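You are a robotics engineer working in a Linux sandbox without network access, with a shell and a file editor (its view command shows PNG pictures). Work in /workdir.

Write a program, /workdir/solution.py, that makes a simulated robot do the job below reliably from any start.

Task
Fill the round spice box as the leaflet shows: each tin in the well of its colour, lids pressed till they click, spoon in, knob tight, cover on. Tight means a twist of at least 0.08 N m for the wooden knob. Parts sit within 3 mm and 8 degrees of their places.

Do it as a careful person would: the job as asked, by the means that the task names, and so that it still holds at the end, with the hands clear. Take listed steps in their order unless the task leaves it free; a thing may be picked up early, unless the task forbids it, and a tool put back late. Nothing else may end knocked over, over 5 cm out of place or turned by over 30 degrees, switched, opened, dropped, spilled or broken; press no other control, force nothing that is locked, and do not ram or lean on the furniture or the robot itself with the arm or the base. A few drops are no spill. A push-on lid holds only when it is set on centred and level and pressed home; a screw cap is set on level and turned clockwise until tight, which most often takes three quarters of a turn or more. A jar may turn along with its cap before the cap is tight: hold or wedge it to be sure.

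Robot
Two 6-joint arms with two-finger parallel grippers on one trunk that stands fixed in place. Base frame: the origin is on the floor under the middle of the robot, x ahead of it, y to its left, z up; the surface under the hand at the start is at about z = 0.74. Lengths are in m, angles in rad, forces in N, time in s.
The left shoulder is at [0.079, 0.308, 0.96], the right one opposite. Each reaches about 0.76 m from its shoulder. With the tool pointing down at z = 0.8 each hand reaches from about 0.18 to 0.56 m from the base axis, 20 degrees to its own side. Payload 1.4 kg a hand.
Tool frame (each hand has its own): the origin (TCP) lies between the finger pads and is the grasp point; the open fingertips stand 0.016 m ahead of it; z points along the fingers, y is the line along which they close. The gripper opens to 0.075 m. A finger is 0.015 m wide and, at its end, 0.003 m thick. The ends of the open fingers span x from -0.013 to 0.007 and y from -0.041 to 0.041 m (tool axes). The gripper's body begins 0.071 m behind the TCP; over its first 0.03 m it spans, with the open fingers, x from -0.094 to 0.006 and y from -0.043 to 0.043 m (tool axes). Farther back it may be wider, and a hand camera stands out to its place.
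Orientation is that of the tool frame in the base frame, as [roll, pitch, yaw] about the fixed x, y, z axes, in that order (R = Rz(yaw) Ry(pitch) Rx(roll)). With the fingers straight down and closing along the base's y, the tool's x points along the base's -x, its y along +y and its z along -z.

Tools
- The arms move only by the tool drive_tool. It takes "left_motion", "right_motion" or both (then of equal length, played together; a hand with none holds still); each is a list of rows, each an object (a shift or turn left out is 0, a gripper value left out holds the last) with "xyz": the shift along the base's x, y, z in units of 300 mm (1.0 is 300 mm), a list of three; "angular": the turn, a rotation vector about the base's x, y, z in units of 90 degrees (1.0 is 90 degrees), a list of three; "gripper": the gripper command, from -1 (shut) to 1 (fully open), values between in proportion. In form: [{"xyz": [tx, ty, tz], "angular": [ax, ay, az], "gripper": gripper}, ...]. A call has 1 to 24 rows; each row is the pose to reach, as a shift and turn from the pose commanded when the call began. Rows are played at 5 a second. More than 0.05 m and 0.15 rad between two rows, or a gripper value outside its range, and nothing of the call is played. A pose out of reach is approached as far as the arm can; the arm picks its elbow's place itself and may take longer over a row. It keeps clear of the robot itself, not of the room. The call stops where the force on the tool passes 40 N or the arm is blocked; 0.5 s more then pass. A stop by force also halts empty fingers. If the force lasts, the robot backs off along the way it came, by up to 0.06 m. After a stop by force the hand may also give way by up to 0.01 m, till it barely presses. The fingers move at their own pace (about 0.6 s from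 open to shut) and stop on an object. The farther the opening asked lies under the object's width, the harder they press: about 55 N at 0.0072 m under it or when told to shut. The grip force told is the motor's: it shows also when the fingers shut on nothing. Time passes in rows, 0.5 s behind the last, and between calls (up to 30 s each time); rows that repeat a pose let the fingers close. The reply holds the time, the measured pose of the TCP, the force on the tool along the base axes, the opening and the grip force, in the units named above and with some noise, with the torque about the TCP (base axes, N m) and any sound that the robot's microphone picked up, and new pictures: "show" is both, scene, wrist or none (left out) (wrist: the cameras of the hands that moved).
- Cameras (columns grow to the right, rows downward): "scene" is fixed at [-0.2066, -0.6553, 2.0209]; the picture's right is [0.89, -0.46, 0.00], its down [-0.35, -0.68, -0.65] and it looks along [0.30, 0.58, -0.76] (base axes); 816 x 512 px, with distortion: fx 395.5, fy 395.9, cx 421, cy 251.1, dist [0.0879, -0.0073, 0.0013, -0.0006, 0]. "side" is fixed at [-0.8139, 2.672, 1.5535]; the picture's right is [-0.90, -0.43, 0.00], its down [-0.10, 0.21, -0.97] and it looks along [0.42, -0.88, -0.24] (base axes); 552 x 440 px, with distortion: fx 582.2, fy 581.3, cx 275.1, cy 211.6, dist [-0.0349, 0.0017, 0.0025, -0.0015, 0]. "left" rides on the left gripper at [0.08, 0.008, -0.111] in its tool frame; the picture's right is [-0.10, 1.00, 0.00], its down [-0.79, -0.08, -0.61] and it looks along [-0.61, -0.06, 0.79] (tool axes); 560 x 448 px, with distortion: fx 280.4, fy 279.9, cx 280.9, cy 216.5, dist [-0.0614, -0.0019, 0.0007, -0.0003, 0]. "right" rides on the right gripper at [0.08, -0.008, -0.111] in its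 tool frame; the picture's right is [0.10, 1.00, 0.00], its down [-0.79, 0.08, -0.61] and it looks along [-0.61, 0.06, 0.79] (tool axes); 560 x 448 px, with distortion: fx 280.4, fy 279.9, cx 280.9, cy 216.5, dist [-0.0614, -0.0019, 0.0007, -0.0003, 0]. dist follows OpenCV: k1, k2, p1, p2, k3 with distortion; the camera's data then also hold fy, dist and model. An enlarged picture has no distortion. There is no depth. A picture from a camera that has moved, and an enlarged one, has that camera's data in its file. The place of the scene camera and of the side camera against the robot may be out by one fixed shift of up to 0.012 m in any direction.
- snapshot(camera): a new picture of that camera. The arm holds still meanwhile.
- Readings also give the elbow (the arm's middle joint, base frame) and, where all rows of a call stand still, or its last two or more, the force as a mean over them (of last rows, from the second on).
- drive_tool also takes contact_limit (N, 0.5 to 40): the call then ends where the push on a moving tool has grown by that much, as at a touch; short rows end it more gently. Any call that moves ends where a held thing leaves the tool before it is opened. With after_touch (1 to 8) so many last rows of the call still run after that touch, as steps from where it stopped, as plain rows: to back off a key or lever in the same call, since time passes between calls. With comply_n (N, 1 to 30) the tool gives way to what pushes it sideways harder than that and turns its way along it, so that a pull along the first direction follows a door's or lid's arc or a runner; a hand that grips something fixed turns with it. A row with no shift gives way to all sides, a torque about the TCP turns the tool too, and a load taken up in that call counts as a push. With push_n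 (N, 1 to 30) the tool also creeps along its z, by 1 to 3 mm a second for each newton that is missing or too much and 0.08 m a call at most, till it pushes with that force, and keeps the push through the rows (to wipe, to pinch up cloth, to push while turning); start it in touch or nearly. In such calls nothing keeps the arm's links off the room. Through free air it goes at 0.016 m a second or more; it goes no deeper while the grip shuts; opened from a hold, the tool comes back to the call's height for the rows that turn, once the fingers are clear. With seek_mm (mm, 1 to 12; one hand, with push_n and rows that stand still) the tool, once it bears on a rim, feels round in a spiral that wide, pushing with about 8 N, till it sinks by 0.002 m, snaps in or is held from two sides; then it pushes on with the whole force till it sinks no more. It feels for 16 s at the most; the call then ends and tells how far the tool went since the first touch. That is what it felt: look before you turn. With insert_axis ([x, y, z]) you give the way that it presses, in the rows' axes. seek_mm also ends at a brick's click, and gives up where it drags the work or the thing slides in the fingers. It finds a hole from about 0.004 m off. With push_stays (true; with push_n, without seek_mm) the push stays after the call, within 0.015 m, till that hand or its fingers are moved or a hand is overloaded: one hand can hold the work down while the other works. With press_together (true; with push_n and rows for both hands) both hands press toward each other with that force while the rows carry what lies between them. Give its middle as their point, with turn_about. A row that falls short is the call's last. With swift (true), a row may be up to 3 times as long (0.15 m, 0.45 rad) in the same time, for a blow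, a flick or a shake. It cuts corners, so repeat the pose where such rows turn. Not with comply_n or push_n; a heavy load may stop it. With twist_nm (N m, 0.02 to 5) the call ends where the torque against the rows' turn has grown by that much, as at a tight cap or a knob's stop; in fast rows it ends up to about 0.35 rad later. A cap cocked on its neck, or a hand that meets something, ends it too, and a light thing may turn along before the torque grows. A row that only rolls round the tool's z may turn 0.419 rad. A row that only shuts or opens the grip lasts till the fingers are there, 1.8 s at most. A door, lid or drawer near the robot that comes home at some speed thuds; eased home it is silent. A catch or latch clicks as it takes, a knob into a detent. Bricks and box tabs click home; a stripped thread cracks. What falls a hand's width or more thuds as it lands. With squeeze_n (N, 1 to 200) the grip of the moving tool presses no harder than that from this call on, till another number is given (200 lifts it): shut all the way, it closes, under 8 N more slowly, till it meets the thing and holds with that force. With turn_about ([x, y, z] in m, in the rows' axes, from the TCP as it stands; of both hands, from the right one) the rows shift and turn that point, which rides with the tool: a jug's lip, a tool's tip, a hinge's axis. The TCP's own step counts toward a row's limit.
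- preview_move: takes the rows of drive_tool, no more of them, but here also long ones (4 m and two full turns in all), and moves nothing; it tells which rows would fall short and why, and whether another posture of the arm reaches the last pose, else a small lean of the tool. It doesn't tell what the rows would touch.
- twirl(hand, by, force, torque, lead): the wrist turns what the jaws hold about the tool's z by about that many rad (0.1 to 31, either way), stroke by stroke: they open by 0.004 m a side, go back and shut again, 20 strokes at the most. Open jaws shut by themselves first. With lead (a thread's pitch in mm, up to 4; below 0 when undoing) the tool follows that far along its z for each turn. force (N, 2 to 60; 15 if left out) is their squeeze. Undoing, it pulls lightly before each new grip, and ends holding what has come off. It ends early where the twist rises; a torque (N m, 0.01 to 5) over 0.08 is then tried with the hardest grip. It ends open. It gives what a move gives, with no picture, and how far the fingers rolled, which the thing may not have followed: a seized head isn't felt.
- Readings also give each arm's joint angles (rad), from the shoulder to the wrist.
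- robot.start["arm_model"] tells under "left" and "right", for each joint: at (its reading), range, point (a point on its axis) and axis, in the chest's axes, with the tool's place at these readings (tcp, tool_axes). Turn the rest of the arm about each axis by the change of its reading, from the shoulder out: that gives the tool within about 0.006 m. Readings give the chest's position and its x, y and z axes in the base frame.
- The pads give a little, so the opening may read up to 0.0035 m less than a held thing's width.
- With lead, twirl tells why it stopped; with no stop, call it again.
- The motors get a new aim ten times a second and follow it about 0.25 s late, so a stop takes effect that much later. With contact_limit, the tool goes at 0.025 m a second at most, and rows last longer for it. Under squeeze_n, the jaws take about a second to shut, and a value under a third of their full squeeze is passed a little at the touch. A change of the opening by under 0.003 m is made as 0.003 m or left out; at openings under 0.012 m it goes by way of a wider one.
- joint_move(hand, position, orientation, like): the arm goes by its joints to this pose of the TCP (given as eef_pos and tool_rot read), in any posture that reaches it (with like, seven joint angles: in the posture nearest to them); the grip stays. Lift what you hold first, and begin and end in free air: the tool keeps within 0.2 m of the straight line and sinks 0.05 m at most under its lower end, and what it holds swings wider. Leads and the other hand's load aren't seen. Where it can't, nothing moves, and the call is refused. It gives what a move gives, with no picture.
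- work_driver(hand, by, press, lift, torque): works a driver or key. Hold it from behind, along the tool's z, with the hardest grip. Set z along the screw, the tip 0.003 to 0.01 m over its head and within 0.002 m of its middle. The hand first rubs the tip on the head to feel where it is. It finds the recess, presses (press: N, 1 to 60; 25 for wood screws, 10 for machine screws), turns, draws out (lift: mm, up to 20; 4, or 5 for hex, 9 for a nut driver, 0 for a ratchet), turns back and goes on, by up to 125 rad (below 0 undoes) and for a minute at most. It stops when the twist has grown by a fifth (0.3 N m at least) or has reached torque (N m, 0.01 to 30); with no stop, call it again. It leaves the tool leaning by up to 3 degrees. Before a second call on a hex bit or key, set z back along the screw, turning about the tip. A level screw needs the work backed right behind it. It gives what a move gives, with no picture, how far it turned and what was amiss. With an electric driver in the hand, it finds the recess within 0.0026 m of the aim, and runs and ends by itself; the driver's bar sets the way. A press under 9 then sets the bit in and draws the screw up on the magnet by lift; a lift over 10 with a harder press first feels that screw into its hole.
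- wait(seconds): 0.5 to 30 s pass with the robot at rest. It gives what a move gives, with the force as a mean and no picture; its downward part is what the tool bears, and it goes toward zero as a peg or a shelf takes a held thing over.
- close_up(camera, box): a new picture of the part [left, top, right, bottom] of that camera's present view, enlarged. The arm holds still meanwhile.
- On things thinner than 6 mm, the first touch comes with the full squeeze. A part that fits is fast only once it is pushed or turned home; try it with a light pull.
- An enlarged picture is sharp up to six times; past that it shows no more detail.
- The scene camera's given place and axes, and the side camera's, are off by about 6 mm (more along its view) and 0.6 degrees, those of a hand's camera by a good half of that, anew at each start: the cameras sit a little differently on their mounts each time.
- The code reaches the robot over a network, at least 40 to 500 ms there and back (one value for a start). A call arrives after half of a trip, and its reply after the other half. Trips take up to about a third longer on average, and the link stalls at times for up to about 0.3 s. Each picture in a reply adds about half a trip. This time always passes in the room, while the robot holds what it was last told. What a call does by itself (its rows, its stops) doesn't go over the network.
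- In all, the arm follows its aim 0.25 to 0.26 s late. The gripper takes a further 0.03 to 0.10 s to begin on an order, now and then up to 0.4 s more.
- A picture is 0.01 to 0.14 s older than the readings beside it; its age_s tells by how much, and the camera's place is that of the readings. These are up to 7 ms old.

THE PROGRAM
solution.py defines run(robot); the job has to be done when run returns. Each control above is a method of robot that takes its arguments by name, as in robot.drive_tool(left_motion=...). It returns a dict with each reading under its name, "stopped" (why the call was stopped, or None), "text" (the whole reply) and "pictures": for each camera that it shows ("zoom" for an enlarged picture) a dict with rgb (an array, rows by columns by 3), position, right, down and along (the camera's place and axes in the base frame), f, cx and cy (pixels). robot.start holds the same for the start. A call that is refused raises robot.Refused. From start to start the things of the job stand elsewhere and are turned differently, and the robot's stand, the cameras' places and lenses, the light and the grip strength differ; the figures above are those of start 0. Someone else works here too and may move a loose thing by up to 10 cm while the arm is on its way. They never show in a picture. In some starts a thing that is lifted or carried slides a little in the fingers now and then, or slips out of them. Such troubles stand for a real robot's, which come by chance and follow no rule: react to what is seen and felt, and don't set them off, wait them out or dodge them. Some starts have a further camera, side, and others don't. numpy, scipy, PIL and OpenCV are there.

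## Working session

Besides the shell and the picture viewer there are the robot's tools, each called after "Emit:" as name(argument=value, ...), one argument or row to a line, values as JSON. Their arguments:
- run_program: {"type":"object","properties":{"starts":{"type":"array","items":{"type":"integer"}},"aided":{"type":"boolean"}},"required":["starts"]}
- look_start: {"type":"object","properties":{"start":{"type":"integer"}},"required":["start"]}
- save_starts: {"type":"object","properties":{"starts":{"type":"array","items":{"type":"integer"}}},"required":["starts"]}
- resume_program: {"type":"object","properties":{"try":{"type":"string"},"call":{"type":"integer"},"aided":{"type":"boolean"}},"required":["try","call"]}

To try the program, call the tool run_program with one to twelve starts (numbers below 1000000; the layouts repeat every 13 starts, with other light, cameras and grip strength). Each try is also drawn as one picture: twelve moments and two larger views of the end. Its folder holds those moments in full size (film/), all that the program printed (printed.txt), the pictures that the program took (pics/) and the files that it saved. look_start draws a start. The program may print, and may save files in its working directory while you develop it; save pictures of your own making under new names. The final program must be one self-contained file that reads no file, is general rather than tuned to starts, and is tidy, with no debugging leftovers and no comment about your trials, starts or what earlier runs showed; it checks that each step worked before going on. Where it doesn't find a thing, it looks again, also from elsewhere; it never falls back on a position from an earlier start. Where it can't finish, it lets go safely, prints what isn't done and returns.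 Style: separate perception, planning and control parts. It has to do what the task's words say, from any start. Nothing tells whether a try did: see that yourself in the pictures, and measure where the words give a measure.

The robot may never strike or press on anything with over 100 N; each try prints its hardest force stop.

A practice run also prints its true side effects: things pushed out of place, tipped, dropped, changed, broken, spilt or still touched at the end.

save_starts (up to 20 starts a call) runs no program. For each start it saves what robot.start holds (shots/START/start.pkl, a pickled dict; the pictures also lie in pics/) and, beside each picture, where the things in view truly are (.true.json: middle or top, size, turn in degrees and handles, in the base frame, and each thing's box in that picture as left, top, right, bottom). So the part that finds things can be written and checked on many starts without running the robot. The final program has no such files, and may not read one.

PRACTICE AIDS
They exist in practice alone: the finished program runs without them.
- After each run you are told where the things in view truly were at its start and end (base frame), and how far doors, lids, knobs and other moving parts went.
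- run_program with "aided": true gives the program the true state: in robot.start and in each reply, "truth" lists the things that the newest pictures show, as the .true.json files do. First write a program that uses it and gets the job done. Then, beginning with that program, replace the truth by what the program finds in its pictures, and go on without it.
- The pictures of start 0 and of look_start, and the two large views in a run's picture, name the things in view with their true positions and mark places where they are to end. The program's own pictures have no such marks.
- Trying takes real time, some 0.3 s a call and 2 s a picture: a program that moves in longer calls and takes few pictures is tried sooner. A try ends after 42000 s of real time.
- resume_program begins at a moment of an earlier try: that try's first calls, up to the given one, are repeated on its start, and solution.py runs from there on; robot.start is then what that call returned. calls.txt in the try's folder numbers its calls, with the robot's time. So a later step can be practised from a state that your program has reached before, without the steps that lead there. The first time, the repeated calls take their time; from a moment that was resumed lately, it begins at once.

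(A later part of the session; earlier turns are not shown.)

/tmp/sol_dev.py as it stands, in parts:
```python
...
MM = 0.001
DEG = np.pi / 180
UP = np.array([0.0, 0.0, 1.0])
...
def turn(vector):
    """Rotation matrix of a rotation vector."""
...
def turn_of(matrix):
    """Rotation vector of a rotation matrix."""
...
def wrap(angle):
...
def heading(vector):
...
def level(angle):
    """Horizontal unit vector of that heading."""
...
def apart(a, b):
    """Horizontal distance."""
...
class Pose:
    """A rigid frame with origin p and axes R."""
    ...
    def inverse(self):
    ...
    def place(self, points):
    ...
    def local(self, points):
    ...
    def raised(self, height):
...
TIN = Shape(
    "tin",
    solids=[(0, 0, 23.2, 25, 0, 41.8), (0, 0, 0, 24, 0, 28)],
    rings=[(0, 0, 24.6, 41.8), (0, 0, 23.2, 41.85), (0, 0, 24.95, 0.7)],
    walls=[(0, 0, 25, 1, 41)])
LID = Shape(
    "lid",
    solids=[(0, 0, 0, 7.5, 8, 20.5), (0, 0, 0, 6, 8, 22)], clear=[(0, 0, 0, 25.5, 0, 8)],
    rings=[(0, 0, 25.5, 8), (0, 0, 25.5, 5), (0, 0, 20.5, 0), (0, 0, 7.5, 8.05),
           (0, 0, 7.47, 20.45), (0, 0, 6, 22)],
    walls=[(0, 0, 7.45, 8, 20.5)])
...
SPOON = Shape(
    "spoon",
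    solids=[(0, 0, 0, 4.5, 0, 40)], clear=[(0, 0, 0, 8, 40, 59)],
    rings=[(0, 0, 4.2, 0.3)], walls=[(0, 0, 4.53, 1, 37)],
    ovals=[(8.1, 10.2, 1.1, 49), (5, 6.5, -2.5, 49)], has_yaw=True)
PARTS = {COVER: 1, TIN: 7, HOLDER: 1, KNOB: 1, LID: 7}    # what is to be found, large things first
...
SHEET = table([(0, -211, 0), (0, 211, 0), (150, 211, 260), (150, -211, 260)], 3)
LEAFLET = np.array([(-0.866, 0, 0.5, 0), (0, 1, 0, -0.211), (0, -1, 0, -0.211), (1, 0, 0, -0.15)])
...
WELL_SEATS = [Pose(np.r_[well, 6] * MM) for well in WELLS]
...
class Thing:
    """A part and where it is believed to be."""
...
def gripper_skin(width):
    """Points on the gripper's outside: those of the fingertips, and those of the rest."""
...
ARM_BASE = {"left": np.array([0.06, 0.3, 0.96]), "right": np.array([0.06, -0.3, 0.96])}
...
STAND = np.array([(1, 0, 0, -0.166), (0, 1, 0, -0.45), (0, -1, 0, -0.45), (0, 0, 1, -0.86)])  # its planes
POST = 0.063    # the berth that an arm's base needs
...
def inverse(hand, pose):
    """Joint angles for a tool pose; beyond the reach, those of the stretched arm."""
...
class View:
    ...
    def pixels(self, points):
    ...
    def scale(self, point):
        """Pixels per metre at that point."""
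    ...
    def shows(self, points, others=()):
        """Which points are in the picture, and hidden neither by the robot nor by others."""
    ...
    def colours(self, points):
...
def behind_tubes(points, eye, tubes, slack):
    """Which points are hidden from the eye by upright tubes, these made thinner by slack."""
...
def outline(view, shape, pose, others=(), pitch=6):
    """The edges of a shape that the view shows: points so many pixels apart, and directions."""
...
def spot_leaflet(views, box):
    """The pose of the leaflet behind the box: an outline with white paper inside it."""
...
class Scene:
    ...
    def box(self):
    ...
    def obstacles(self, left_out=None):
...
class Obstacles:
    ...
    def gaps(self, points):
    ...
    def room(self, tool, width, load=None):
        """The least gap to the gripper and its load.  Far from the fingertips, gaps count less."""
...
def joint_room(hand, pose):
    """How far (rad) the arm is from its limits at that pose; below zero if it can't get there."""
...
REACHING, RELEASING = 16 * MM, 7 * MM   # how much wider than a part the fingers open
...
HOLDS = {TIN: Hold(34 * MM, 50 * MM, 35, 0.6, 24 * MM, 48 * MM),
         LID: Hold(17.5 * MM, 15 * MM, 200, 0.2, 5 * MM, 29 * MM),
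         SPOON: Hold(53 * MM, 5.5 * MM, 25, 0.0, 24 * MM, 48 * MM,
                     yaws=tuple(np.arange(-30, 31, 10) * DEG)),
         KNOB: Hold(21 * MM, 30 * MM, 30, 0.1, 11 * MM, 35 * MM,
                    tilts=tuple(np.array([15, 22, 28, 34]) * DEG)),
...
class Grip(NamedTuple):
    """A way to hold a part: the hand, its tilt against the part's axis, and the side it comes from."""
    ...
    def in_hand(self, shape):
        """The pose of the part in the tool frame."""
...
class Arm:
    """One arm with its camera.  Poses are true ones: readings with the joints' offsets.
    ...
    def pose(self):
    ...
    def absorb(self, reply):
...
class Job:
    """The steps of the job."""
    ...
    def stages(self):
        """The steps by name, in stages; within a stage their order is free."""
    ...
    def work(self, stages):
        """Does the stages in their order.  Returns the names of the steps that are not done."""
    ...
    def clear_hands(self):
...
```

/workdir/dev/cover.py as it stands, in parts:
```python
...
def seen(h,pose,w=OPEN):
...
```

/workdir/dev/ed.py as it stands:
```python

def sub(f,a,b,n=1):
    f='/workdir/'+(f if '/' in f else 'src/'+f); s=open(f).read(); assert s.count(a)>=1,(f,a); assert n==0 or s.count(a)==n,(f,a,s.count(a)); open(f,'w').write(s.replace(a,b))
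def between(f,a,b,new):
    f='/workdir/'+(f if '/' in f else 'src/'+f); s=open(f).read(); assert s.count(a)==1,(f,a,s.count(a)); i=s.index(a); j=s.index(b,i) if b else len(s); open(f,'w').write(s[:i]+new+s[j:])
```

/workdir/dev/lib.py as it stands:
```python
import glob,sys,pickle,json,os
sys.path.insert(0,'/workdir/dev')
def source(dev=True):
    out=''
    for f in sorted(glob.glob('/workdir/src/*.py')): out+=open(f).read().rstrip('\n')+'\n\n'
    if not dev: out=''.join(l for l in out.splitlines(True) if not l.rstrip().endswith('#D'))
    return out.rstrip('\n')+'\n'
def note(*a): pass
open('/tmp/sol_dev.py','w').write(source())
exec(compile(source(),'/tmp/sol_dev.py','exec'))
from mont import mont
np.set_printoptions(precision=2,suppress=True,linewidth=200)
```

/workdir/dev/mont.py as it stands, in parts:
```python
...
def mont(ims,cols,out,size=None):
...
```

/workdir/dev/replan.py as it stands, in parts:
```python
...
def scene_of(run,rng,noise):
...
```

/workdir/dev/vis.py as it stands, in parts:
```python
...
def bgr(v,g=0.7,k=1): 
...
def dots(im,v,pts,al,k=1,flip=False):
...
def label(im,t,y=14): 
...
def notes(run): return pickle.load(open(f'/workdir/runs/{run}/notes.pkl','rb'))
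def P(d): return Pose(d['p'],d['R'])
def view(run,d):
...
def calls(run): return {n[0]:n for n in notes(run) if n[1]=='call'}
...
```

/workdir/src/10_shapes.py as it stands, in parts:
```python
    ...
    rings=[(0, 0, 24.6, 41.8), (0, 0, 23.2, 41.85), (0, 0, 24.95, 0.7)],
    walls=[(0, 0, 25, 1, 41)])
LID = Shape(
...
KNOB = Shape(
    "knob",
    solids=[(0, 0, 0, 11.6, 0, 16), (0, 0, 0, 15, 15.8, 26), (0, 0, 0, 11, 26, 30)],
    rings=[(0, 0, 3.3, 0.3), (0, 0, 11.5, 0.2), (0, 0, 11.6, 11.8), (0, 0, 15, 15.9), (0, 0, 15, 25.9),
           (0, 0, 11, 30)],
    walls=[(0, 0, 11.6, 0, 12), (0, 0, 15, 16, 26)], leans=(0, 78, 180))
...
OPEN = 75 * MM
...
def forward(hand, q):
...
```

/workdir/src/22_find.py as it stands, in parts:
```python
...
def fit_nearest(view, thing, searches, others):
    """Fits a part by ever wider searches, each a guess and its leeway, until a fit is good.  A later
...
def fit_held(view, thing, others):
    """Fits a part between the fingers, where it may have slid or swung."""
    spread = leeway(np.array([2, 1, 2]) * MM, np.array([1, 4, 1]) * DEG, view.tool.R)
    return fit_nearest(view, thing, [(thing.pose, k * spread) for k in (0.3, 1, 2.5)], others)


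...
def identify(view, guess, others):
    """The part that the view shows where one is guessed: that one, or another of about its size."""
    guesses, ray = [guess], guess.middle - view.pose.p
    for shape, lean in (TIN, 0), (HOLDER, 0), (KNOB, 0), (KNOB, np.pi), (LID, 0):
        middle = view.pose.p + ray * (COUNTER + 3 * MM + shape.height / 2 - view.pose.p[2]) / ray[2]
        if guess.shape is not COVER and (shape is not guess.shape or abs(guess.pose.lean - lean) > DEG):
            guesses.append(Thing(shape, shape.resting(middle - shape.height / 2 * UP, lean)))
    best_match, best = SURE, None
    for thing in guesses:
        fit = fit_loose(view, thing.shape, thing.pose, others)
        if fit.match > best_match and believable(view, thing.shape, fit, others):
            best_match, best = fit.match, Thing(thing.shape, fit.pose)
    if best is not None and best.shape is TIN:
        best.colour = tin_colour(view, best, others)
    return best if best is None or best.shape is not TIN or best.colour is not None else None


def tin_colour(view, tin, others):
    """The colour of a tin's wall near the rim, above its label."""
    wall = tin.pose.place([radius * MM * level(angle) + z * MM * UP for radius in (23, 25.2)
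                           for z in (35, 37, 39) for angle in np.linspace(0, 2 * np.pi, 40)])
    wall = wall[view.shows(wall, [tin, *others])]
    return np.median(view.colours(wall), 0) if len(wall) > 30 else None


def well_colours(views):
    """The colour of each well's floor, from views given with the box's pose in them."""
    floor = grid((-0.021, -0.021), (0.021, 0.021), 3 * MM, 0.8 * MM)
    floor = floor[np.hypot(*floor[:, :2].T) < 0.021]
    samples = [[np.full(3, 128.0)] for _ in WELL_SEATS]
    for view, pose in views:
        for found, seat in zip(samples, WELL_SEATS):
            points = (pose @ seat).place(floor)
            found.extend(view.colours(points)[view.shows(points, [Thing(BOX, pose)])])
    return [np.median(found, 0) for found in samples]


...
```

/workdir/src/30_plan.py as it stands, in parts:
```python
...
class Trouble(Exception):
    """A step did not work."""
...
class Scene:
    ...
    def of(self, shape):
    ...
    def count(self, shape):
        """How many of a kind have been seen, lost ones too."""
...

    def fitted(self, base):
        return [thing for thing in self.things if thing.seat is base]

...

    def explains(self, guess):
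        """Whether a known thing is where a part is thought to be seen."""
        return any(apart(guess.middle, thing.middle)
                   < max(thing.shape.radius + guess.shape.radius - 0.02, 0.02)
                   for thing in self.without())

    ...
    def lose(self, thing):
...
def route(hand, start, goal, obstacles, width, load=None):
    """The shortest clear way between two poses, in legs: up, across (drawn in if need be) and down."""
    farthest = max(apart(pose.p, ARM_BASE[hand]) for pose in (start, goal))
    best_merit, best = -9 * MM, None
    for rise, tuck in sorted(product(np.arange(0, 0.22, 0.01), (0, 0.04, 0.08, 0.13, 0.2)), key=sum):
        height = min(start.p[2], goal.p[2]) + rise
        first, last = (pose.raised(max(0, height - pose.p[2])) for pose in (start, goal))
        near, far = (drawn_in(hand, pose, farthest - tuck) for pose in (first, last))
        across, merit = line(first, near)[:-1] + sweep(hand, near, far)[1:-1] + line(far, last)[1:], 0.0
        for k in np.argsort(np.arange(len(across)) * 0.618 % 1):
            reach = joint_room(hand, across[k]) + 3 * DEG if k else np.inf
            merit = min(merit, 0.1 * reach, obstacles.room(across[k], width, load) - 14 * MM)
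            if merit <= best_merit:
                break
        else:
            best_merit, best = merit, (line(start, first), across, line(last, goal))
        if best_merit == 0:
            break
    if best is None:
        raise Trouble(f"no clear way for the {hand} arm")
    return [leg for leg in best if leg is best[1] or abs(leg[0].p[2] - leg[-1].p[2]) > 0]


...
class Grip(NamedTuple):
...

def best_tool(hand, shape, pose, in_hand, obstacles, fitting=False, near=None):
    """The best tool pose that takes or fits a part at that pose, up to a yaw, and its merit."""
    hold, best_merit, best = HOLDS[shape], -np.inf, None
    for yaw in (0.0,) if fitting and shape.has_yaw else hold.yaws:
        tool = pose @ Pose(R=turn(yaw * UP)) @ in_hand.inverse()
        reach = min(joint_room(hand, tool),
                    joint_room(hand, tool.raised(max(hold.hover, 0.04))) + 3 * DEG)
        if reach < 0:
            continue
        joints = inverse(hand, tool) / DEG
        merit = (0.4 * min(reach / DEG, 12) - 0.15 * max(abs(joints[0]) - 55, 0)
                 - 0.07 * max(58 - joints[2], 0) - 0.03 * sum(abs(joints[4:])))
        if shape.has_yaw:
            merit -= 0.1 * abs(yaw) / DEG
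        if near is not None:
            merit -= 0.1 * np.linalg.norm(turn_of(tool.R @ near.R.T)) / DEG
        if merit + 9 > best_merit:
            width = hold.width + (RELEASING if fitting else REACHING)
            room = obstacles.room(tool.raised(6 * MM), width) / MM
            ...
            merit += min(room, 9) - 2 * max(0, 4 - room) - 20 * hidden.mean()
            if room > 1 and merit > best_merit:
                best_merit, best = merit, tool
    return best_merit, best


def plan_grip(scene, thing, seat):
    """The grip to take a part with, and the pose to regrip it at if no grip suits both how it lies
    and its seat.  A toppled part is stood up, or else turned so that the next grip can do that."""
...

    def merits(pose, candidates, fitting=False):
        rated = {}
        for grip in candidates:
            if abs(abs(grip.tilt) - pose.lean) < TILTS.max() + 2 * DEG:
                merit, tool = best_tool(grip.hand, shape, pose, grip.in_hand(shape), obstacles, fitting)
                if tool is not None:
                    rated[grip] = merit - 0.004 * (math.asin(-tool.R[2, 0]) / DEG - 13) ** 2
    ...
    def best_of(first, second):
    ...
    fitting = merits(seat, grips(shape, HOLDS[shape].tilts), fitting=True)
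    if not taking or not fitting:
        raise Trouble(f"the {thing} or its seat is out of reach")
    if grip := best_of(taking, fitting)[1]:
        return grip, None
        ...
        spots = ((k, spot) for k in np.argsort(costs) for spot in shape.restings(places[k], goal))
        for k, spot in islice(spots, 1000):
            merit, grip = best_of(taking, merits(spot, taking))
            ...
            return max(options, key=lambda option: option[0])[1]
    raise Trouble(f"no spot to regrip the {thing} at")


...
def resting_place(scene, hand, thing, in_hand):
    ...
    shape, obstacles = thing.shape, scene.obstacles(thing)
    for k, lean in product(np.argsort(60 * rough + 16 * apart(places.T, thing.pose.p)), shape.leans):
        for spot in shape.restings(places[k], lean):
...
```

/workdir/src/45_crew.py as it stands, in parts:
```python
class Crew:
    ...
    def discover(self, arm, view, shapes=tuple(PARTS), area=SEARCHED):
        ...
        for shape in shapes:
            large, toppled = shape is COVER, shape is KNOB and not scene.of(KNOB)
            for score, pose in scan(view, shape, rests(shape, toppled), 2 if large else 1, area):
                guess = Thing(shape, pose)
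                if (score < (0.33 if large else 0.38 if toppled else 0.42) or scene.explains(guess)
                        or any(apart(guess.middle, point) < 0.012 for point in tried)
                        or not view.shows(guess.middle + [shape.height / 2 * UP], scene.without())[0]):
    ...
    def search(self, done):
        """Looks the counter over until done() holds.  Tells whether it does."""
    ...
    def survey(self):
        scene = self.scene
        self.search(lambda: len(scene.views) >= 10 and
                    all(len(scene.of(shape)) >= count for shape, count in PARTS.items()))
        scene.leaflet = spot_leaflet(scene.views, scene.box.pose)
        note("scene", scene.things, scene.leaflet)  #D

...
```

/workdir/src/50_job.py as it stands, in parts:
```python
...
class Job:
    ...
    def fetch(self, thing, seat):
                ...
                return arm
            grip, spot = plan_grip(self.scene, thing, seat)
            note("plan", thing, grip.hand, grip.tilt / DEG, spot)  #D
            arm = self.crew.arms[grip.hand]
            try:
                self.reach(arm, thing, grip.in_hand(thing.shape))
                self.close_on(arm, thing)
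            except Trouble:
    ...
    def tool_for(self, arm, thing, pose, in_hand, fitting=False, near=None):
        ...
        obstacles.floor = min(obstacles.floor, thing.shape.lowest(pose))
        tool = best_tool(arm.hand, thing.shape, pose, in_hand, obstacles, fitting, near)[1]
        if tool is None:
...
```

View /workdir/v/a.png

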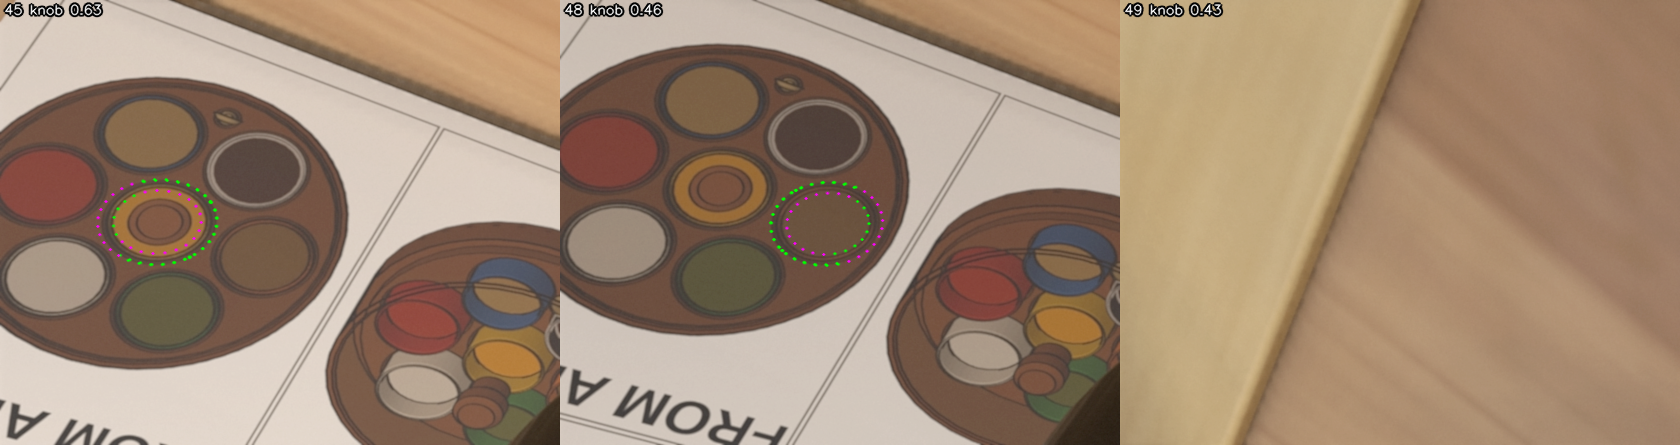

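```bash
cd /workdir && cat > dev/bind.py <<'E'
import sys; sys.path.insert(0,'/workdir/dev')
from replan import *
np.set_printoptions(precision=0)
def parts(ob,tool,width):
    skin=gripper_skin(round(width,3)); pts=tool.place(skin); m=0.09*np.maximum(0,-10*MM-skin[:,2])
    stand=(pts@STAND[:,:3].T+STAND[:,3]).max(1); posts=apart(np.abs(pts.T),ARM_BASE["left"])-POST
    leaf=(ob.leaflet.local(pts)@LEAFLET[:,:3].T+LEAFLET[:,3]).max(1)-8*MM
    g=ob.gaps(pts)-m
    return 'stand %.0f post %.0f leaf %.0f floor %.0f all %.0f at'%tuple(1000*(a-m).min() for a in (stand,posts,leaf,pts[:,2]-ob.floor,ob.gaps(pts))),skin[g.argmin()]/MM
def show(hand,sh,pose,ob,tilts,fitting=False,ih0=None,n=2):
    hold=HOLDS[sh]
    for tilt in tilts:
        ih=ih0 or Grip(hand,tilt*DEG).in_hand(sh); R=[]
        for y in hold.yaws:
            t=pose@Pose(R=turn(y*UP))@ih.inverse(); r=min(joint_room(hand,t),joint_room(hand,t.raised(max(hold.hover,.04)))+3*DEG)/DEG
            w=hold.width+(RELEASING if fitting else REACHING); room=ob.room(t.raised(6*MM),w)/MM
            R.append((min(r,room),r,t))
        for m,r,t in sorted(R,key=lambda a:-a[0])[:n]: print(tilt,'az %.0f reach %.0f (%.0f)'%(wrap(heading(t.R[:,1])-np.pi/2)/DEG,r,joint_room(hand,t)/DEG),inverse(hand,t)/DEG,*parts(ob,t.raised(6*MM),w))
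if __name__=='__main__':
    rng=np.random.default_rng(0)
    s=scene_of('029_start131',rng,0); s.things=s.things[:1]; n=[n for n in notes('029_start131') if n[0]==307 and n[1]=='inspect'][0]
    print(P(n[4]).p/MM); show('left',LID,P(n[4]),s.obstacles(),(-50,-40,-30,-20,-10,0,8,15,22),n=1)
    s=scene_of('029_start139',rng,0); n=[n for n in notes('029_start139') if n[0]==152 and n[1]=='inspect'][0]; t=[t for t in s.things if t.name=='cumin'][0]
    print(P(n[4]).p/MM); show('left',TIN,P(n[4]),s.obstacles(t),(46,51,55,59,63,67),n=2)
    s=scene_of('029_start132',rng,0); n=[n for n in notes('029_start132') if n[0]==254 and n[1]=='gripped'][0]; s.things=s.things[:1]+[Thing(TIN,s.box.pose@WELL_SEATS[w]) for w in (0,1,2,3,5,6)]
    ih=P(n[4]).inverse()@P(n[5]); print(ih.p/MM,ih.axis/DEG); ih.p[1]-=ih.place(0.034*UP)[1]
    show('left',TIN,s.box.pose@WELL_SEATS[4],s.obstacles(),(34,),True,ih,4);show('left',TIN,s.box.pose@WELL_SEATS[4],s.obstacles(),(34,28,22),True,None,3)
E
python dev/bind.py
```

```text
[175. 297. 744.]
-50 az -0 reach 24 (27) [ -1.  48. 121.  56.   1.  -0.] stand -0 post 43 leaf 200 floor 2 all -0 at [  6. -18.  16.]
-40 az -0 reach 28 (28) [ -1.  38. 130.  47.   0.  -1.] stand -0 post 30 leaf 230 floor 18 all -0 at [  6. -18.  16.]
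-30 az -0 reach 19 (19) [ -1.  28. 139.  38.   0.  -1.] stand 0 post 6 leaf 248 floor 19 all 0 at [  6. -18.  16.]
-20 az 40 reach 7 (7) [ 19.  16. 151.  27.   9. -19.] stand -17 post -16 leaf 261 floor 19 all -17 at [  6.  45. -70.]
-10 az 40 reach -1 (-1) [ 16.   4. 159.  21.   6. -23.] stand -26 post -26 leaf 277 floor 20 all -26 at [  6.  44. -62.]
0 az 40 reach -9 (-9) [ 11.  -8. 167.  16.   1. -29.] stand -33 post -26 leaf 293 floor 20 all -33 at [  6.  43. -54.]
8 az -40 reach -15 (-15) [ -8. -18. 173.  13.   3.  32.] stand -38 post -30 leaf 308 floor 19 all -38 at [  6. -43. -54.]
15 az -100 reach -15 (-15) [ -1. -20. 173.  24.  15.  99.] stand -40 post -18 leaf 323 floor 19 all -40 at [-48. -34. -38.]
22 az -100 reach -13 (-13) [ 11. -15. 171.  27.  22. 113.] stand -39 post -14 leaf 323 floor 18 all -39 at [  6. -43. -54.]
[730. 360. 741.]
46 az 10 reach 2 (5) [ 4. 77. 35. 22. -5. -4.] stand 393 post 438 leaf -4 floor 33 all -4 at [-37. -63. -70.]
46 az 0 reach 1 (5) [ 6. 77. 35. 22.  4.  4.] stand 394 post 438 leaf -5 floor 33 all -5 at [-94. -63. -70.]
51 az 0 reach 20 (20) [ 6. 71. 51.  8.  4.  4.] stand 392 post 436 leaf -2 floor 32 all -2 at [-94. -62. -62.]
51 az -20 reach 7 (8) [ 9. 76. 39. 18. 22. 20.] stand 394 post 444 leaf 3 floor 32 all -4 at [  92.    0. -112.]
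55 az 0 reach 28 (28) [ 6. 68. 59. -2.  5.  4.] stand 385 post 429 leaf -1 floor 22 all -1 at [-94. -62. -62.]
55 az -30 reach 3 (4) [12. 79. 35. 20. 33. 28.] stand 392 post 448 leaf 17 floor 23 all -8 at [  92.    0. -126.]
59 az 0 reach 35 (35) [  6.  67.  66. -11.   5.   4.] stand 376 post 420 leaf 2 floor 12 all 2 at [-94. -60. -54.]
59 az -10 reach 32 (32) [ 8. 68. 63. -8. 15. 10.] stand 374 post 420 leaf 7 floor 13 all -8 at [  92.   20. -126.]
63 az 0 reach 40 (40) [  6.  66.  71. -19.   5.   3.] stand 368 post 412 leaf 4 floor 3 all 3 at [ 92. -20. -99.]
63 az -40 reach -0 (-0) [14. 83. 31. 18. 46. 33.] stand 391 post 456 leaf 33 floor 3 all -4 at [  92.  -20. -126.]
67 az -40 reach 9 (9) [15. 80. 40.  7. 49. 30.] stand 385 post 452 leaf 35 floor -6 all -6 at [ 92. -20. -99.]
67 az 0 reach 44 (44) [  6.  66.  75. -27.   6.   3.] stand 361 post 405 leaf 7 floor -7 all -7 at [ 92. -20. -99.]
[20. -0. 36.] [-32.  -1. -47.]
34 az 7 reach 13 (16) [-49.  67.  47.  45. -27. -51.] stand 148 post 242 leaf 234 floor 36 all 1 at [-9. 32. 12.]
34 az -53 reach 37 (38) [-42.  57.  69.  21.   6.   8.] stand 193 post 331 leaf 216 floor 36 all 1 at [-9. 32. 12.]
34 az -83 reach 23 (25) [-39.  63.  56.  36.  23.  38.] stand 242 post 330 leaf 214 floor 36 all 0 at [ 2. 33.  8.]
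34 az -23 reach 35 (36) [-46.  58.  67.  23. -12. -20.] stand 154 post 290 leaf 222 floor 36 all 0 at [ 2. 33.  8.]
34 az 8 reach 9 (14) [-49.  68.  45.  47. -28. -51.] stand 148 post 242 leaf 236 floor 38 all 2 at [ -6. -31.  16.]
34 az -52 reach 37 (38) [-43.  56.  69.  21.   5.   8.] stand 192 post 330 leaf 217 floor 38 all 2 at [-6. 31. 16.]
34 az -22 reach 34 (35) [-46.  58.  66.  25. -13. -20.] stand 153 post 288 leaf 224 floor 38 all 0 at [ 2. 33.  8.]
28 az -52 reach 21 (24) [-43.  63.  55.  35.   4.   8.] stand 197 post 330 leaf 217 floor 38 all 2 at [-9. 32. 12.]
28 az -42 reach 22 (25) [-44.  62.  55.  34.  -1.  -1.] stand 181 post 326 leaf 218 floor 38 all 1 at [ 6. 33.  4.]
28 az -2 reach 2 (9) [-47.  70.  40.  49. -19. -41.] stand 156 post 258 leaf 231 floor 38 all 1 at [-6. 31. 16.]
22 az -22 reach -14 (-3) [-45.  75.  28.  56.  -8. -21.] stand 168 post 296 leaf 216 floor 39 all 0 at [ 2. 33.  8.]
22 az -72 reach -14 (-10) [-42.  79.  21.  61.  11.  28.] stand 239 post 332 leaf 215 floor 39 all 0 at [-5. 32. 12.]
22 az -62 reach -14 (-2) [-43.  75.  29.  55.   7.  18.] stand 220 post 337 leaf 216 floor 39 all 0 at [-9. 32. 12.]
```

```bash
cd /workdir && cat > /tmp/e.py <<'E'
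import sys; sys.path.insert(0,'/workdir/dev')
from ed import *
f='30_plan.py'
sub(f,'''    def explains(self, guess):
        """Whether a known thing is where a part is thought to be seen."""
''','''    def admits(self, thing):
        """Whether a part can be there: near the robot, and not a drawing on the leaflet."""
        x, y, _ = self.leaflet.local(thing.middle)
        return (min(apart(thing.middle, base) for base in ARM_BASE.values()) < 0.8
                and (x < 0.08 or abs(y) > SHEET[1, 1]))

    def explains(self, guess):
        """Whether a known thing is where a part is thought to be seen."""
''')
sub(f,'''    best_merit, best = -9 * MM, None
    for rise''','''    best_merit, best = -16 * MM, None
    for rise''')
sub(f,'merit = min(merit, 0.1 * reach,','merit = min(merit, 0.18 * reach,')
sub(f,'''def best_tool(hand, shape, pose, in_hand, obstacles, fitting=False, near=None):
    """The best tool pose that takes or fits a part at that pose, up to a yaw, and its merit."""
''','''def best_tool(hand, shape, pose, in_hand, obstacles, fitting=False, near=None, daring=0.0):
    """The best tool pose that takes or fits a part at that pose, up to a yaw, and its merit.

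    daring: the share of the margins of reach and room that may be given up."""
''')
sub(f,'''        if reach < 0:
            continue
        joints = inverse(hand, tool) / DEG
        merit = (0.4 * min(reach / DEG, 12) - ''','''        if reach < -4 * DEG * daring:
            continue
        joints = inverse(hand, tool) / DEG
        merit = (np.interp(reach / DEG, (-4, 0, 12), (-10, 0, 4.8)) - ''')
sub(f,'if room > 1 and merit > best_merit:','if room > 1 - 8 * daring and merit > best_merit:')
sub(f,'''def plan_grip(scene, thing, seat):
''','''def plan_grip(scene, thing, seat, daring=0.0):
''')
sub(f,'''                merit, tool = best_tool(grip.hand, shape, pose, grip.in_hand(shape), obstacles, fitting)
''','''                merit, tool = best_tool(grip.hand, shape, pose, grip.in_hand(shape), obstacles, fitting,
                                        daring=daring)
''')
sub(f,'''    if not taking or not fitting:
        raise Trouble(f"the {thing} or its seat is out of reach")
    if grip := best_of(taking, fitting)[1]:''','''    if grip := best_of(taking, fitting)[1]:''')
sub(f,'for k, spot in islice(spots, 1000):','for k, spot in islice(spots, 1000 if taking and fitting else 0):')
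sub(f,'''    raise Trouble(f"no spot to regrip the {thing} at")
''','''    if not daring:
        return plan_grip(scene, thing, seat, daring=0.7)
    raise Trouble(f"the {thing} or its seat is out of reach")
''')
f='50_job.py'
sub(f,'obstacles, fitting, near)[1]','obstacles, fitting, near, daring=1.0)[1]')
sub(f,'''            grip, spot = plan_grip(self.scene, thing, seat)
''','''            try:
                grip, spot = plan_grip(self.scene, thing, seat)
            except Trouble:
                self.scene.lose(thing.seat or thing)    # so that it is looked for anew
                raise
''')
f='45_crew.py'
sub(f,'''0.42) or scene.explains(guess)
''','''0.42)
                        or not scene.admits(guess) or scene.explains(guess)
''')
sub(f,'''        self.search(lambda: len(scene.views) >= 10 and
                    all(len(scene.of(shape)) >= count for shape, count in PARTS.items()))
        scene.leaflet = spot_leaflet(scene.views, scene.box.pose)
''','''        self.search(lambda: len(scene.views) >= 10)
        scene.leaflet = spot_leaflet(scene.views, scene.box.pose)
        scene.things[1:] = filter(scene.admits, scene.things[1:])
        self.search(lambda: all(len(scene.of(shape)) >= count for shape, count in PARTS.items()))
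''')
E
python /tmp/e.py; python dev/log.py 029_start138 0 700 plan,inspect,trouble,knob,base | grep -B6 -A6 trouble | cut -c1-200; echo; python dev/log.py 029_start130 0 700 plan,inspect,trouble,gripped,discover | grep -B4 -A8 trouble | cut -c1-200; python dev/spoons.py 029; for r in runs/029*; do python dev/log.py $(basename $r) 0 700 rim; done
```

```text
531 knob 0.83 0.78 [-0.3  0.8  0.9]
540 knob 0.86 0.76 [-0.3  0.9  0.4]
549 knob 0.89 0.78 [-0.5  1.1 -0.4]
558 knob 0.85 0.81 [-0.6  1.3 -0.7]
559 plan cover [ 527.5 -234.5  747.3] right 22 None
562 inspect cover m 0.58 n 304 d [ 8.  -0.6 -2. ] lean [ 1.3 -0.3]
564 trouble the cover is not where it was
566 plan cover [ 530.7 -233.5  748.4] right 28 None
568 inspect cover m 0.75 n 313 d [-3.8 -0.5 -0.9] lean [-0.5  0.4]
574 base box m 0.60 n 1447 d [ 2.1 -2.  -1.2] lean [0.1 0.3]
574 base box m 0.60 n 1463 d [-0. -0. -0.] lean [0.  0.3]
576 base box m 0.61 n 1784 d [ 0.4 -0.2 -0.1] lean [-0.  -0.1]
576 base box m 0.60 n 1781 d [ 0.1 -0.   0. ] lean [ 0.  -0.3]

143 gripped left w 49.0 pinch at [ 0.5  0.8 33. ] q [33. 40. 98. 20. -0.  3.]
163 plan cumin [634.1 578.3 735. ] left 40 [465.3 249.2 743. ]
166 inspect cumin m 0.83 n 200 d [-0.8  4.4  4.3] lean [1.  0.7]
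169 gripped left w 48.8 pinch at [ 1.3 -0.7 35.4] q [25. 70. 46. 24. -5. -3.]
171 trouble the left arm stopped: stopped in row 7 (left hand): the held thing left the tool; the commanded pose is now the measured one
178 discover tin 0.96 [619.6 528.4 743. ] tin
178 plan cumin [626.7 532.6 737.9] left 34 None
181 inspect cumin m 0.78 n 198 d [ 0.5 -3.8  0.9] lean [1.6 0.5]
184 gripped left w 49.0 pinch at [ 2.1 -1.1 35.7] q [22. 67. 50. 29.  1.  2.]
195 plan chili [289.6 619.  740.7] left 28 None
198 inspect chili m 0.84 n 192 d [-3.4  2.4 -0.2] lean [1.3 1.2]
200 gripped left w 49.0 pinch at [ 0.   0.1 32.7] q [ 55.  27. 123.   2.   1.   5.]
214 plan mustard [452.3 335.4 738. ] left 8 None
9_130 tilt  7 pre [ 2.2 -1.7 30.8] dip [-0.1  0.2 18.1] in [0.8 0.3 0.1] [ 0.3 -0. ] m 0.63
9_132 tilt  1 pre [ 3.  -1.6 33.5] dip [-3.5  1.4 11.7] in [-3.1  0.5  4.7] [ 0.4 -0.1] m 0.68
9_134 tilt  8 pre [ 2.1 -2.2 30.6] dip [-0.8  1.2 20.8] in [-0.2  0.6 -0.9] [ 0.5 -0.2] m 0.62
9_137 tilt 14 pre [ 0.6 -0.7 28.6] dip [-0.3  0.7 21. ] in [-0.4 -0.4 -0.3] [0.1 0.1] m 0.66
9_138 tilt  7 pre [ 2.1 -1.3 30. ] dip [-0.6  2.2 21.1] in [ 1.2 -0.2 -1.1] [-0.2 -0.1] m 0.66
9_139 tilt 22 pre [ 1.3 -0.5 29.4] dip [-0.7  0.8 21.4] in [ 1.7  0.4 -2.2] [-0.3 -0.3] m 0.63
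9_142 tilt  1 pre [ 2.3 -2.9 30.3] dip [ 0.2  1.1 20.2] in [ 0.3  0.2 -0.8] [ 0. -0.] m 0.69
```

```bash
cd /workdir && python dev/log.py 029_start132 425 455 held,seated,dipped,gripped | cut -c1-150; python dev/log.py 029_start134 0 600 seated | grep spoon;  python dev/log.py 029_start139 0 600 seated | grep spoon
```

```text
426 held lid m 0.76 n 273 d [-0.  0.  0.] lean [-0.5 -0.6]
427 dipped [0.1 0.4 3.1]
434 seated lid m 0.84 n 296 d [0.4 0.4 0.3] lean [ 0.2 -0.3]
438 gripped right w 3.5 pinch at [ 0.6 -1.1 53.1] q [ -15.   62.   50.   68.    0. -105.]
441 held spoon m 0.75 n 54 d [-1.4  0.7  0.3] lean [ 1.1 -0.5]
443 held spoon m 0.78 n 65 d [-0.5 -1.7  5.6] lean [ 1.6 -0.3]
445 held spoon m 0.73 n 61 d [-0.   0.   0.1] lean [ 0.3 -0. ]
447 held spoon m 0.76 n 62 d [-0.2 -0.4  0. ] lean [-0.1  0.3]
448 dipped [-3.4  1.6 11.7]
453 seated spoon m 0.68 n 73 d [-0.3 -0.8 -0.2] lean [-0.  0.]
369 seated spoon m 0.62 n 70 d [-0.4 -0.1  0.2] lean [ 0.2 -0.3]
453 seated spoon m 0.63 n 59 d [-0.3 -0.4 -0.5] lean [1.  0.6]
```

```bash
cd /workdir && cat > /tmp/p.py <<'E'
import sys; sys.path.insert(0,'/workdir/dev')
from vis import *
ims=[]
for run,call,tag in [('029_start132',441,'held'),('029_start132',443,'held'),('029_start132',447,'held'),('029_start132',453,'seated'),('029_start134',369,'seated'),('029_start139',453,'seated')]:
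    n=[n for n in notes(run) if n[0]==call and n[1]==tag][0]; v=view(run,n[2]); pose=P(n[4])
    k=4; im=bgr(v,0.7,k); dots(im,v,*outline(v,SPOON,pose,(),2),k)
    cc=(v.pixels(pose.place(0.03*UP))*k).astype(int); r=int(v.scale(pose.p)*0.036*k)
    im=cv2.copyMakeBorder(im,r,r,r,r,0)[cc[1]:cc[1]+2*r,cc[0]:cc[0]+2*r]; ims.append(cv2.resize(im,(640,640),interpolation=cv2.INTER_AREA)[:,200:440])
mont(ims,6,'v/a.png')
E
python /tmp/p.py
```

```text
(no output)
```

View /workdir/v/a.png

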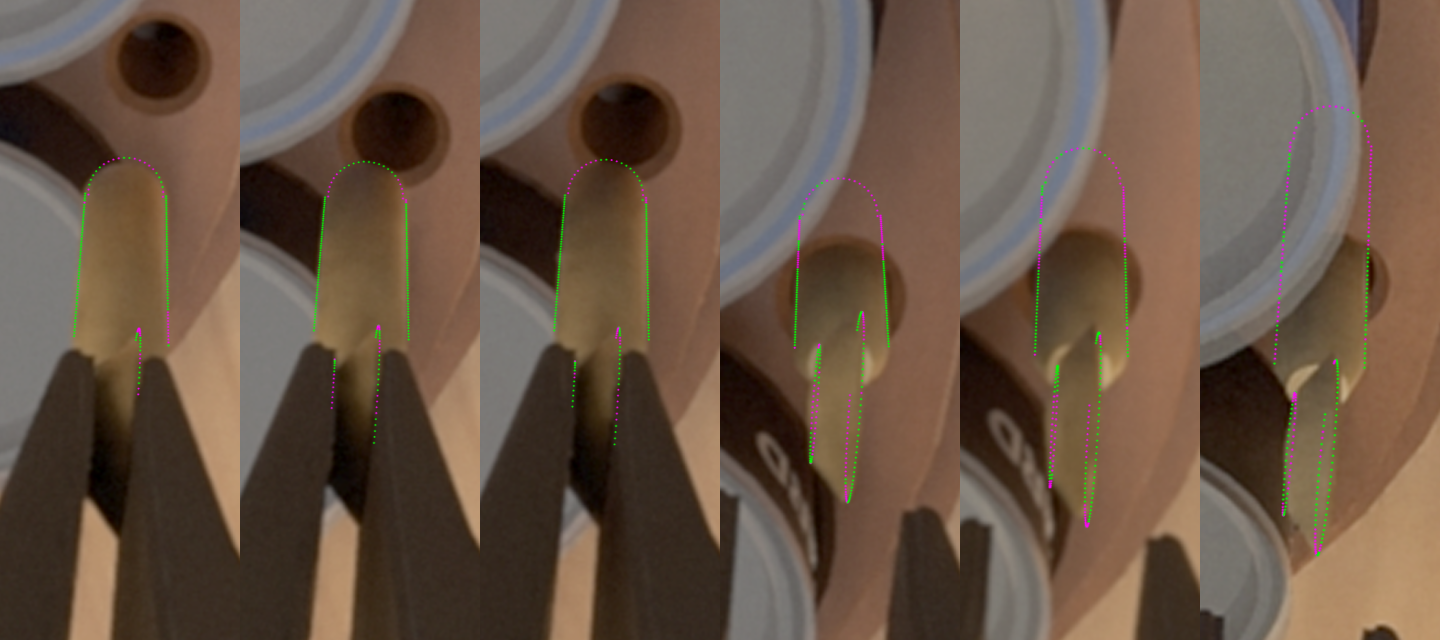

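```bash
cd /workdir && cat > /tmp/e.py <<'E'
import sys; sys.path.insert(0,'/workdir/dev')
from ed import *
sub('22_find.py','''    return fit_nearest(view, thing, [(thing.pose, k * spread) for k in (0.3, 1, 2.5)], others)
''','''    if thing.shape is SPOON:    # too slim to show how far away it is
        ray = thing.pose.p - view.pose.p
        spread[:3] -= 0.85 * np.outer(ray, ray @ spread[:3]) / (ray @ ray)
    return fit_nearest(view, thing, [(thing.pose, k * spread) for k in (0.3, 1, 2.5)], others)
''')
E
python /tmp/e.py; cat > dev/events.py <<'E'
import sys; sys.path.insert(0,'/workdir/dev')
from vis import *
np.set_printoptions(precision=0)
for run in sorted(os.listdir('/workdir/runs')):
    if run<sys.argv[1] or not os.path.exists(f'/workdir/runs/{run}/notes.pkl'): continue
    N=notes(run); k=0; out=[]
    for n in N:
        if n[1]=='gripped': k+=1; g=n
        if n[1]=='trouble' and 'left the tool' in n[2]: out.append(f"DROP#{k}:{g[5]['shape']}+{n[0]-g[0]}")
        elif n[1]=='trouble' and 'not where' in n[2]: out.append(f"moved#{k}:{n[2].split()[1]}")
        elif n[1]=='trouble' and len(sys.argv)>2: out.append(f'{n[0]}:{n[2]}')
        if n[1]=='held':
            d=np.linalg.norm(n[4]['p']-n[3]['p'])/MM; a=np.arccos(min(1,n[4]['R'][:,2]@n[3]['R'][:,2]))/DEG
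            if d>5 or a>6: out.append(f"slid#{k}@{n[0]}:{n[3]['shape']} {d:.0f}mm {a:.0f}deg")
    print(run,k,*out)
E
python dev/events.py 022
```

```text
022_start8 2 moved#2:lid moved#2:lid moved#2:lid
023_start2 18
023_start8 8 moved#7:cover moved#8:cover DROP#8:knob+20
024_start3 16 moved#15:knob
024_start4 27
024_start7 23
024_start9 29 moved#0:turmeric
025_start16 29
025_start18 27
025_start19 27
025_start20 28 moved#12:lid
025_start23 13 moved#2:salt moved#10:lid moved#13:lid moved#13:lid moved#13:lid moved#13:lid moved#13:lid moved#13:lid moved#13:lid moved#13:lid
025_start24 28
026_start13 29 moved#10:lid
026_start14 29 slid#2@114:tin 5mm 1deg DROP#6:tin+2
026_start25 27
026_start36 31 moved#0:turmeric DROP#2:tin+2 moved#14:lid
026_start41 3 moved#1:chili moved#1:chili moved#1:chili moved#1:chili moved#3:salt moved#3:salt
026_start60 0
027_start112 12
027_start114 27
028_start104 7
028_start105 28
028_start106 36
028_start107 29 moved#7:lid
028_start109 27
028_start110 27
028_start113 17 moved#17:spoon
028_start115 29 moved#16:knob
028_start125 14
029_start130 28 DROP#4:tin+2
029_start131 13 moved#0:turmeric
029_start132 19 slid#19@443:spoon 6mm 1deg
029_start134 27
029_start137 28
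029_start138 29 moved#28:cover
029_start139 29 moved#5:mustard
029_start142 27
```

```bash
cd /workdir && cat > /tmp/d.py <<'E'
import sys; sys.path.insert(0,'/workdir/dev')
from vis import *
for run in ['026_start14','026_start36','029_start130']:
    N=notes(run); C=calls(run)
    for n in N:
        if n[1]=='stopped':
            for c in range(n[0]-2,n[0]+2): r=C[c][4]; print(run,c,r['time_s'],np.array(r['left_eef_pos'])/MM,r['left_gripper_width'],r.get('heard'),len(C[c][3].get('left_motion',[])),r['stopped'])
E
python /tmp/d.py; cat dev/x_end.py
```

```text
026_start14 197 387.6 [408.2 285.8 785.4] 0.0492 None 2 None
026_start14 198 389.8 [407.8 286.  813.9] 0.0492 None 7 None
026_start14 199 392.8 [415.7 249.2 855.5] 0.0 None 17 stopped in row 5 (left hand): the held thing left the tool; the commanded pose is now the measured one
026_start14 200 393.7 [415.7 249.3 855.5] 0.0 None 0 None
026_start36 117 205.8 [ 221.1 -129.7  786. ] 0.0488 None 2 None
026_start36 118 208.3 [ 222.  -130.   816.4] 0.0488 None 8 None
026_start36 119 210.3 [ 236.7 -125.2  859.6] 0.0195 None 21 stopped in row 5 (left hand): the held thing left the tool; the commanded pose is now the measured one
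026_start36 120 211.1 [ 236.9 -125.2  859.7] 0.0 None 0 None
029_start130 169 310.7 [633.9 576.1 786.2] 0.0488 None 2 None
029_start130 170 313.2 [636.2 577.5 821.8] 0.0488 None 9 None
029_start130 171 316.3 [599.4 420.5 829.5] 0.0 None 16 stopped in row 7 (left hand): the held thing left the tool; the commanded pose is now the measured one
029_start130 172 317.2 [599.3 420.5 829.4] 0.0 None 0 None
def experiment(robot):
    job=Job(robot); job.patience=4; st=job.stages(); scene=job.scene
    def far():
        lid=max(scene.loose(LID),key=lambda t:t.pose.p[0])
        if lid.pose.p[0]>0.76:
            near=[l for l in scene.loose(LID) if l is not lid and l.pose.p[0]>0.68]
            for l in near+[lid]:
                job.draw_nearer(l)
                job.set_down(a:=job.fetch(l,scene.box.pose@LID_SEAT),resting_place(scene,a.hand,l,a.in_hand))
    print(job.work([st[0],{'far':far},st[4],st[5]])); job.clear_hands()
```

```bash
cd /workdir && cat > dev/x_drop.py <<'E'
def experiment(robot):
    job=Job(robot); job.patience=60; st=job.stages(); scene=job.scene
    rng=np.random.default_rng(int(abs(robot.start['left_eef_pos'][0])*1e5)); dropped=Counter()
    send=Arm.send
    def sending(self,aims,**o):
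        t=self.load
        if t is not None and t.shape in DROPPED and len(aims)>11 and dropped[t]<DROPS and apart(self.pose.p,forward(self.hand,aims[-1]).p)>0.08 and apart(self.pose.p,t.pose.p)<0.03:
            dropped[t]+=1; k=rng.integers(2,8); origin=forward(self.hand,self.aim)
            rows=[{"xyz": ((p.p-origin.p)/0.3).tolist(),"angular":(turn_of(p.R@origin.R.T)/(np.pi/2)).tolist()} for a in aims[:k+2] for p in [forward(self.hand,a)]]
            rows[k-1]['gripper']=2*(HOLDS[t.shape].width+0.008)/OPEN-1
            self.absorb(self.robot.drive_tool(**{f"{self.hand}_motion":rows})); self.aim=aims[k+1].copy()
            self.grip(0); self.aim=None
            raise Trouble(f'TEST drop of {t} row {k} call {CALLS[0]}')
        send(self,aims,**o)
    Arm.send=sending
    print(job.work([st[k] for k in STAGES])); job.clear_hands()
DROPPED=(TIN,); DROPS=1; STAGES=(0,1)
E
cat > /tmp/e.py <<'E'
import sys; sys.path.insert(0,'/workdir/dev')
from ed import *
sub('10_shapes.py','walls=[(0, 0, 25, 1, 41)])','walls=[(0, 0, 25, 1, 41)], leans=(0, 90))')
f='22_find.py'
between(f,'def tin_colour','def well_colours','''def tin_colour(view, pose, others):
    """The colour of a tin's wall near the rim, above its label."""
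    wall = np.array([radius * MM * level(angle) + z * MM * UP for radius in (23, 25.2)
                     for z in (35, 37, 39) for angle in np.linspace(0, 2 * np.pi, 40)])
    wall = pose.place(wall[~behind_tubes(wall, pose.local(view.pose.p), TIN.solids, 0.0)])
    wall = wall[view.shows(wall, others)]
    return np.median(view.colours(wall), 0) if len(wall) > 30 else None


''')
sub(f,'tin_colour(view, best, others)','tin_colour(view, best.pose, others)')
sub('30_plan.py','for k, lean in product(np.argsort(60 * rough + 16 * apart(places.T, thing.pose.p)), shape.leans):','for lean, k in product(shape.leans, np.argsort(60 * rough + 16 * apart(places.T, thing.pose.p))):')
sub('45_crew.py','shape is KNOB and not scene.of(KNOB)','scene.may_lie(shape)')
sub('30_plan.py','''    def fitted(self, base):''','''    def may_lie(self, shape):
        """Whether a part of that kind is missed, and may be lying on its side."""
        return len(self.of(shape)) < {KNOB: 1, TIN: self.count(TIN)}.get(shape, 0)

    def fitted(self, base):''')
E
python /tmp/e.py; python dev/build.py dev/x_drop.py
```

```text
2252 lines
```

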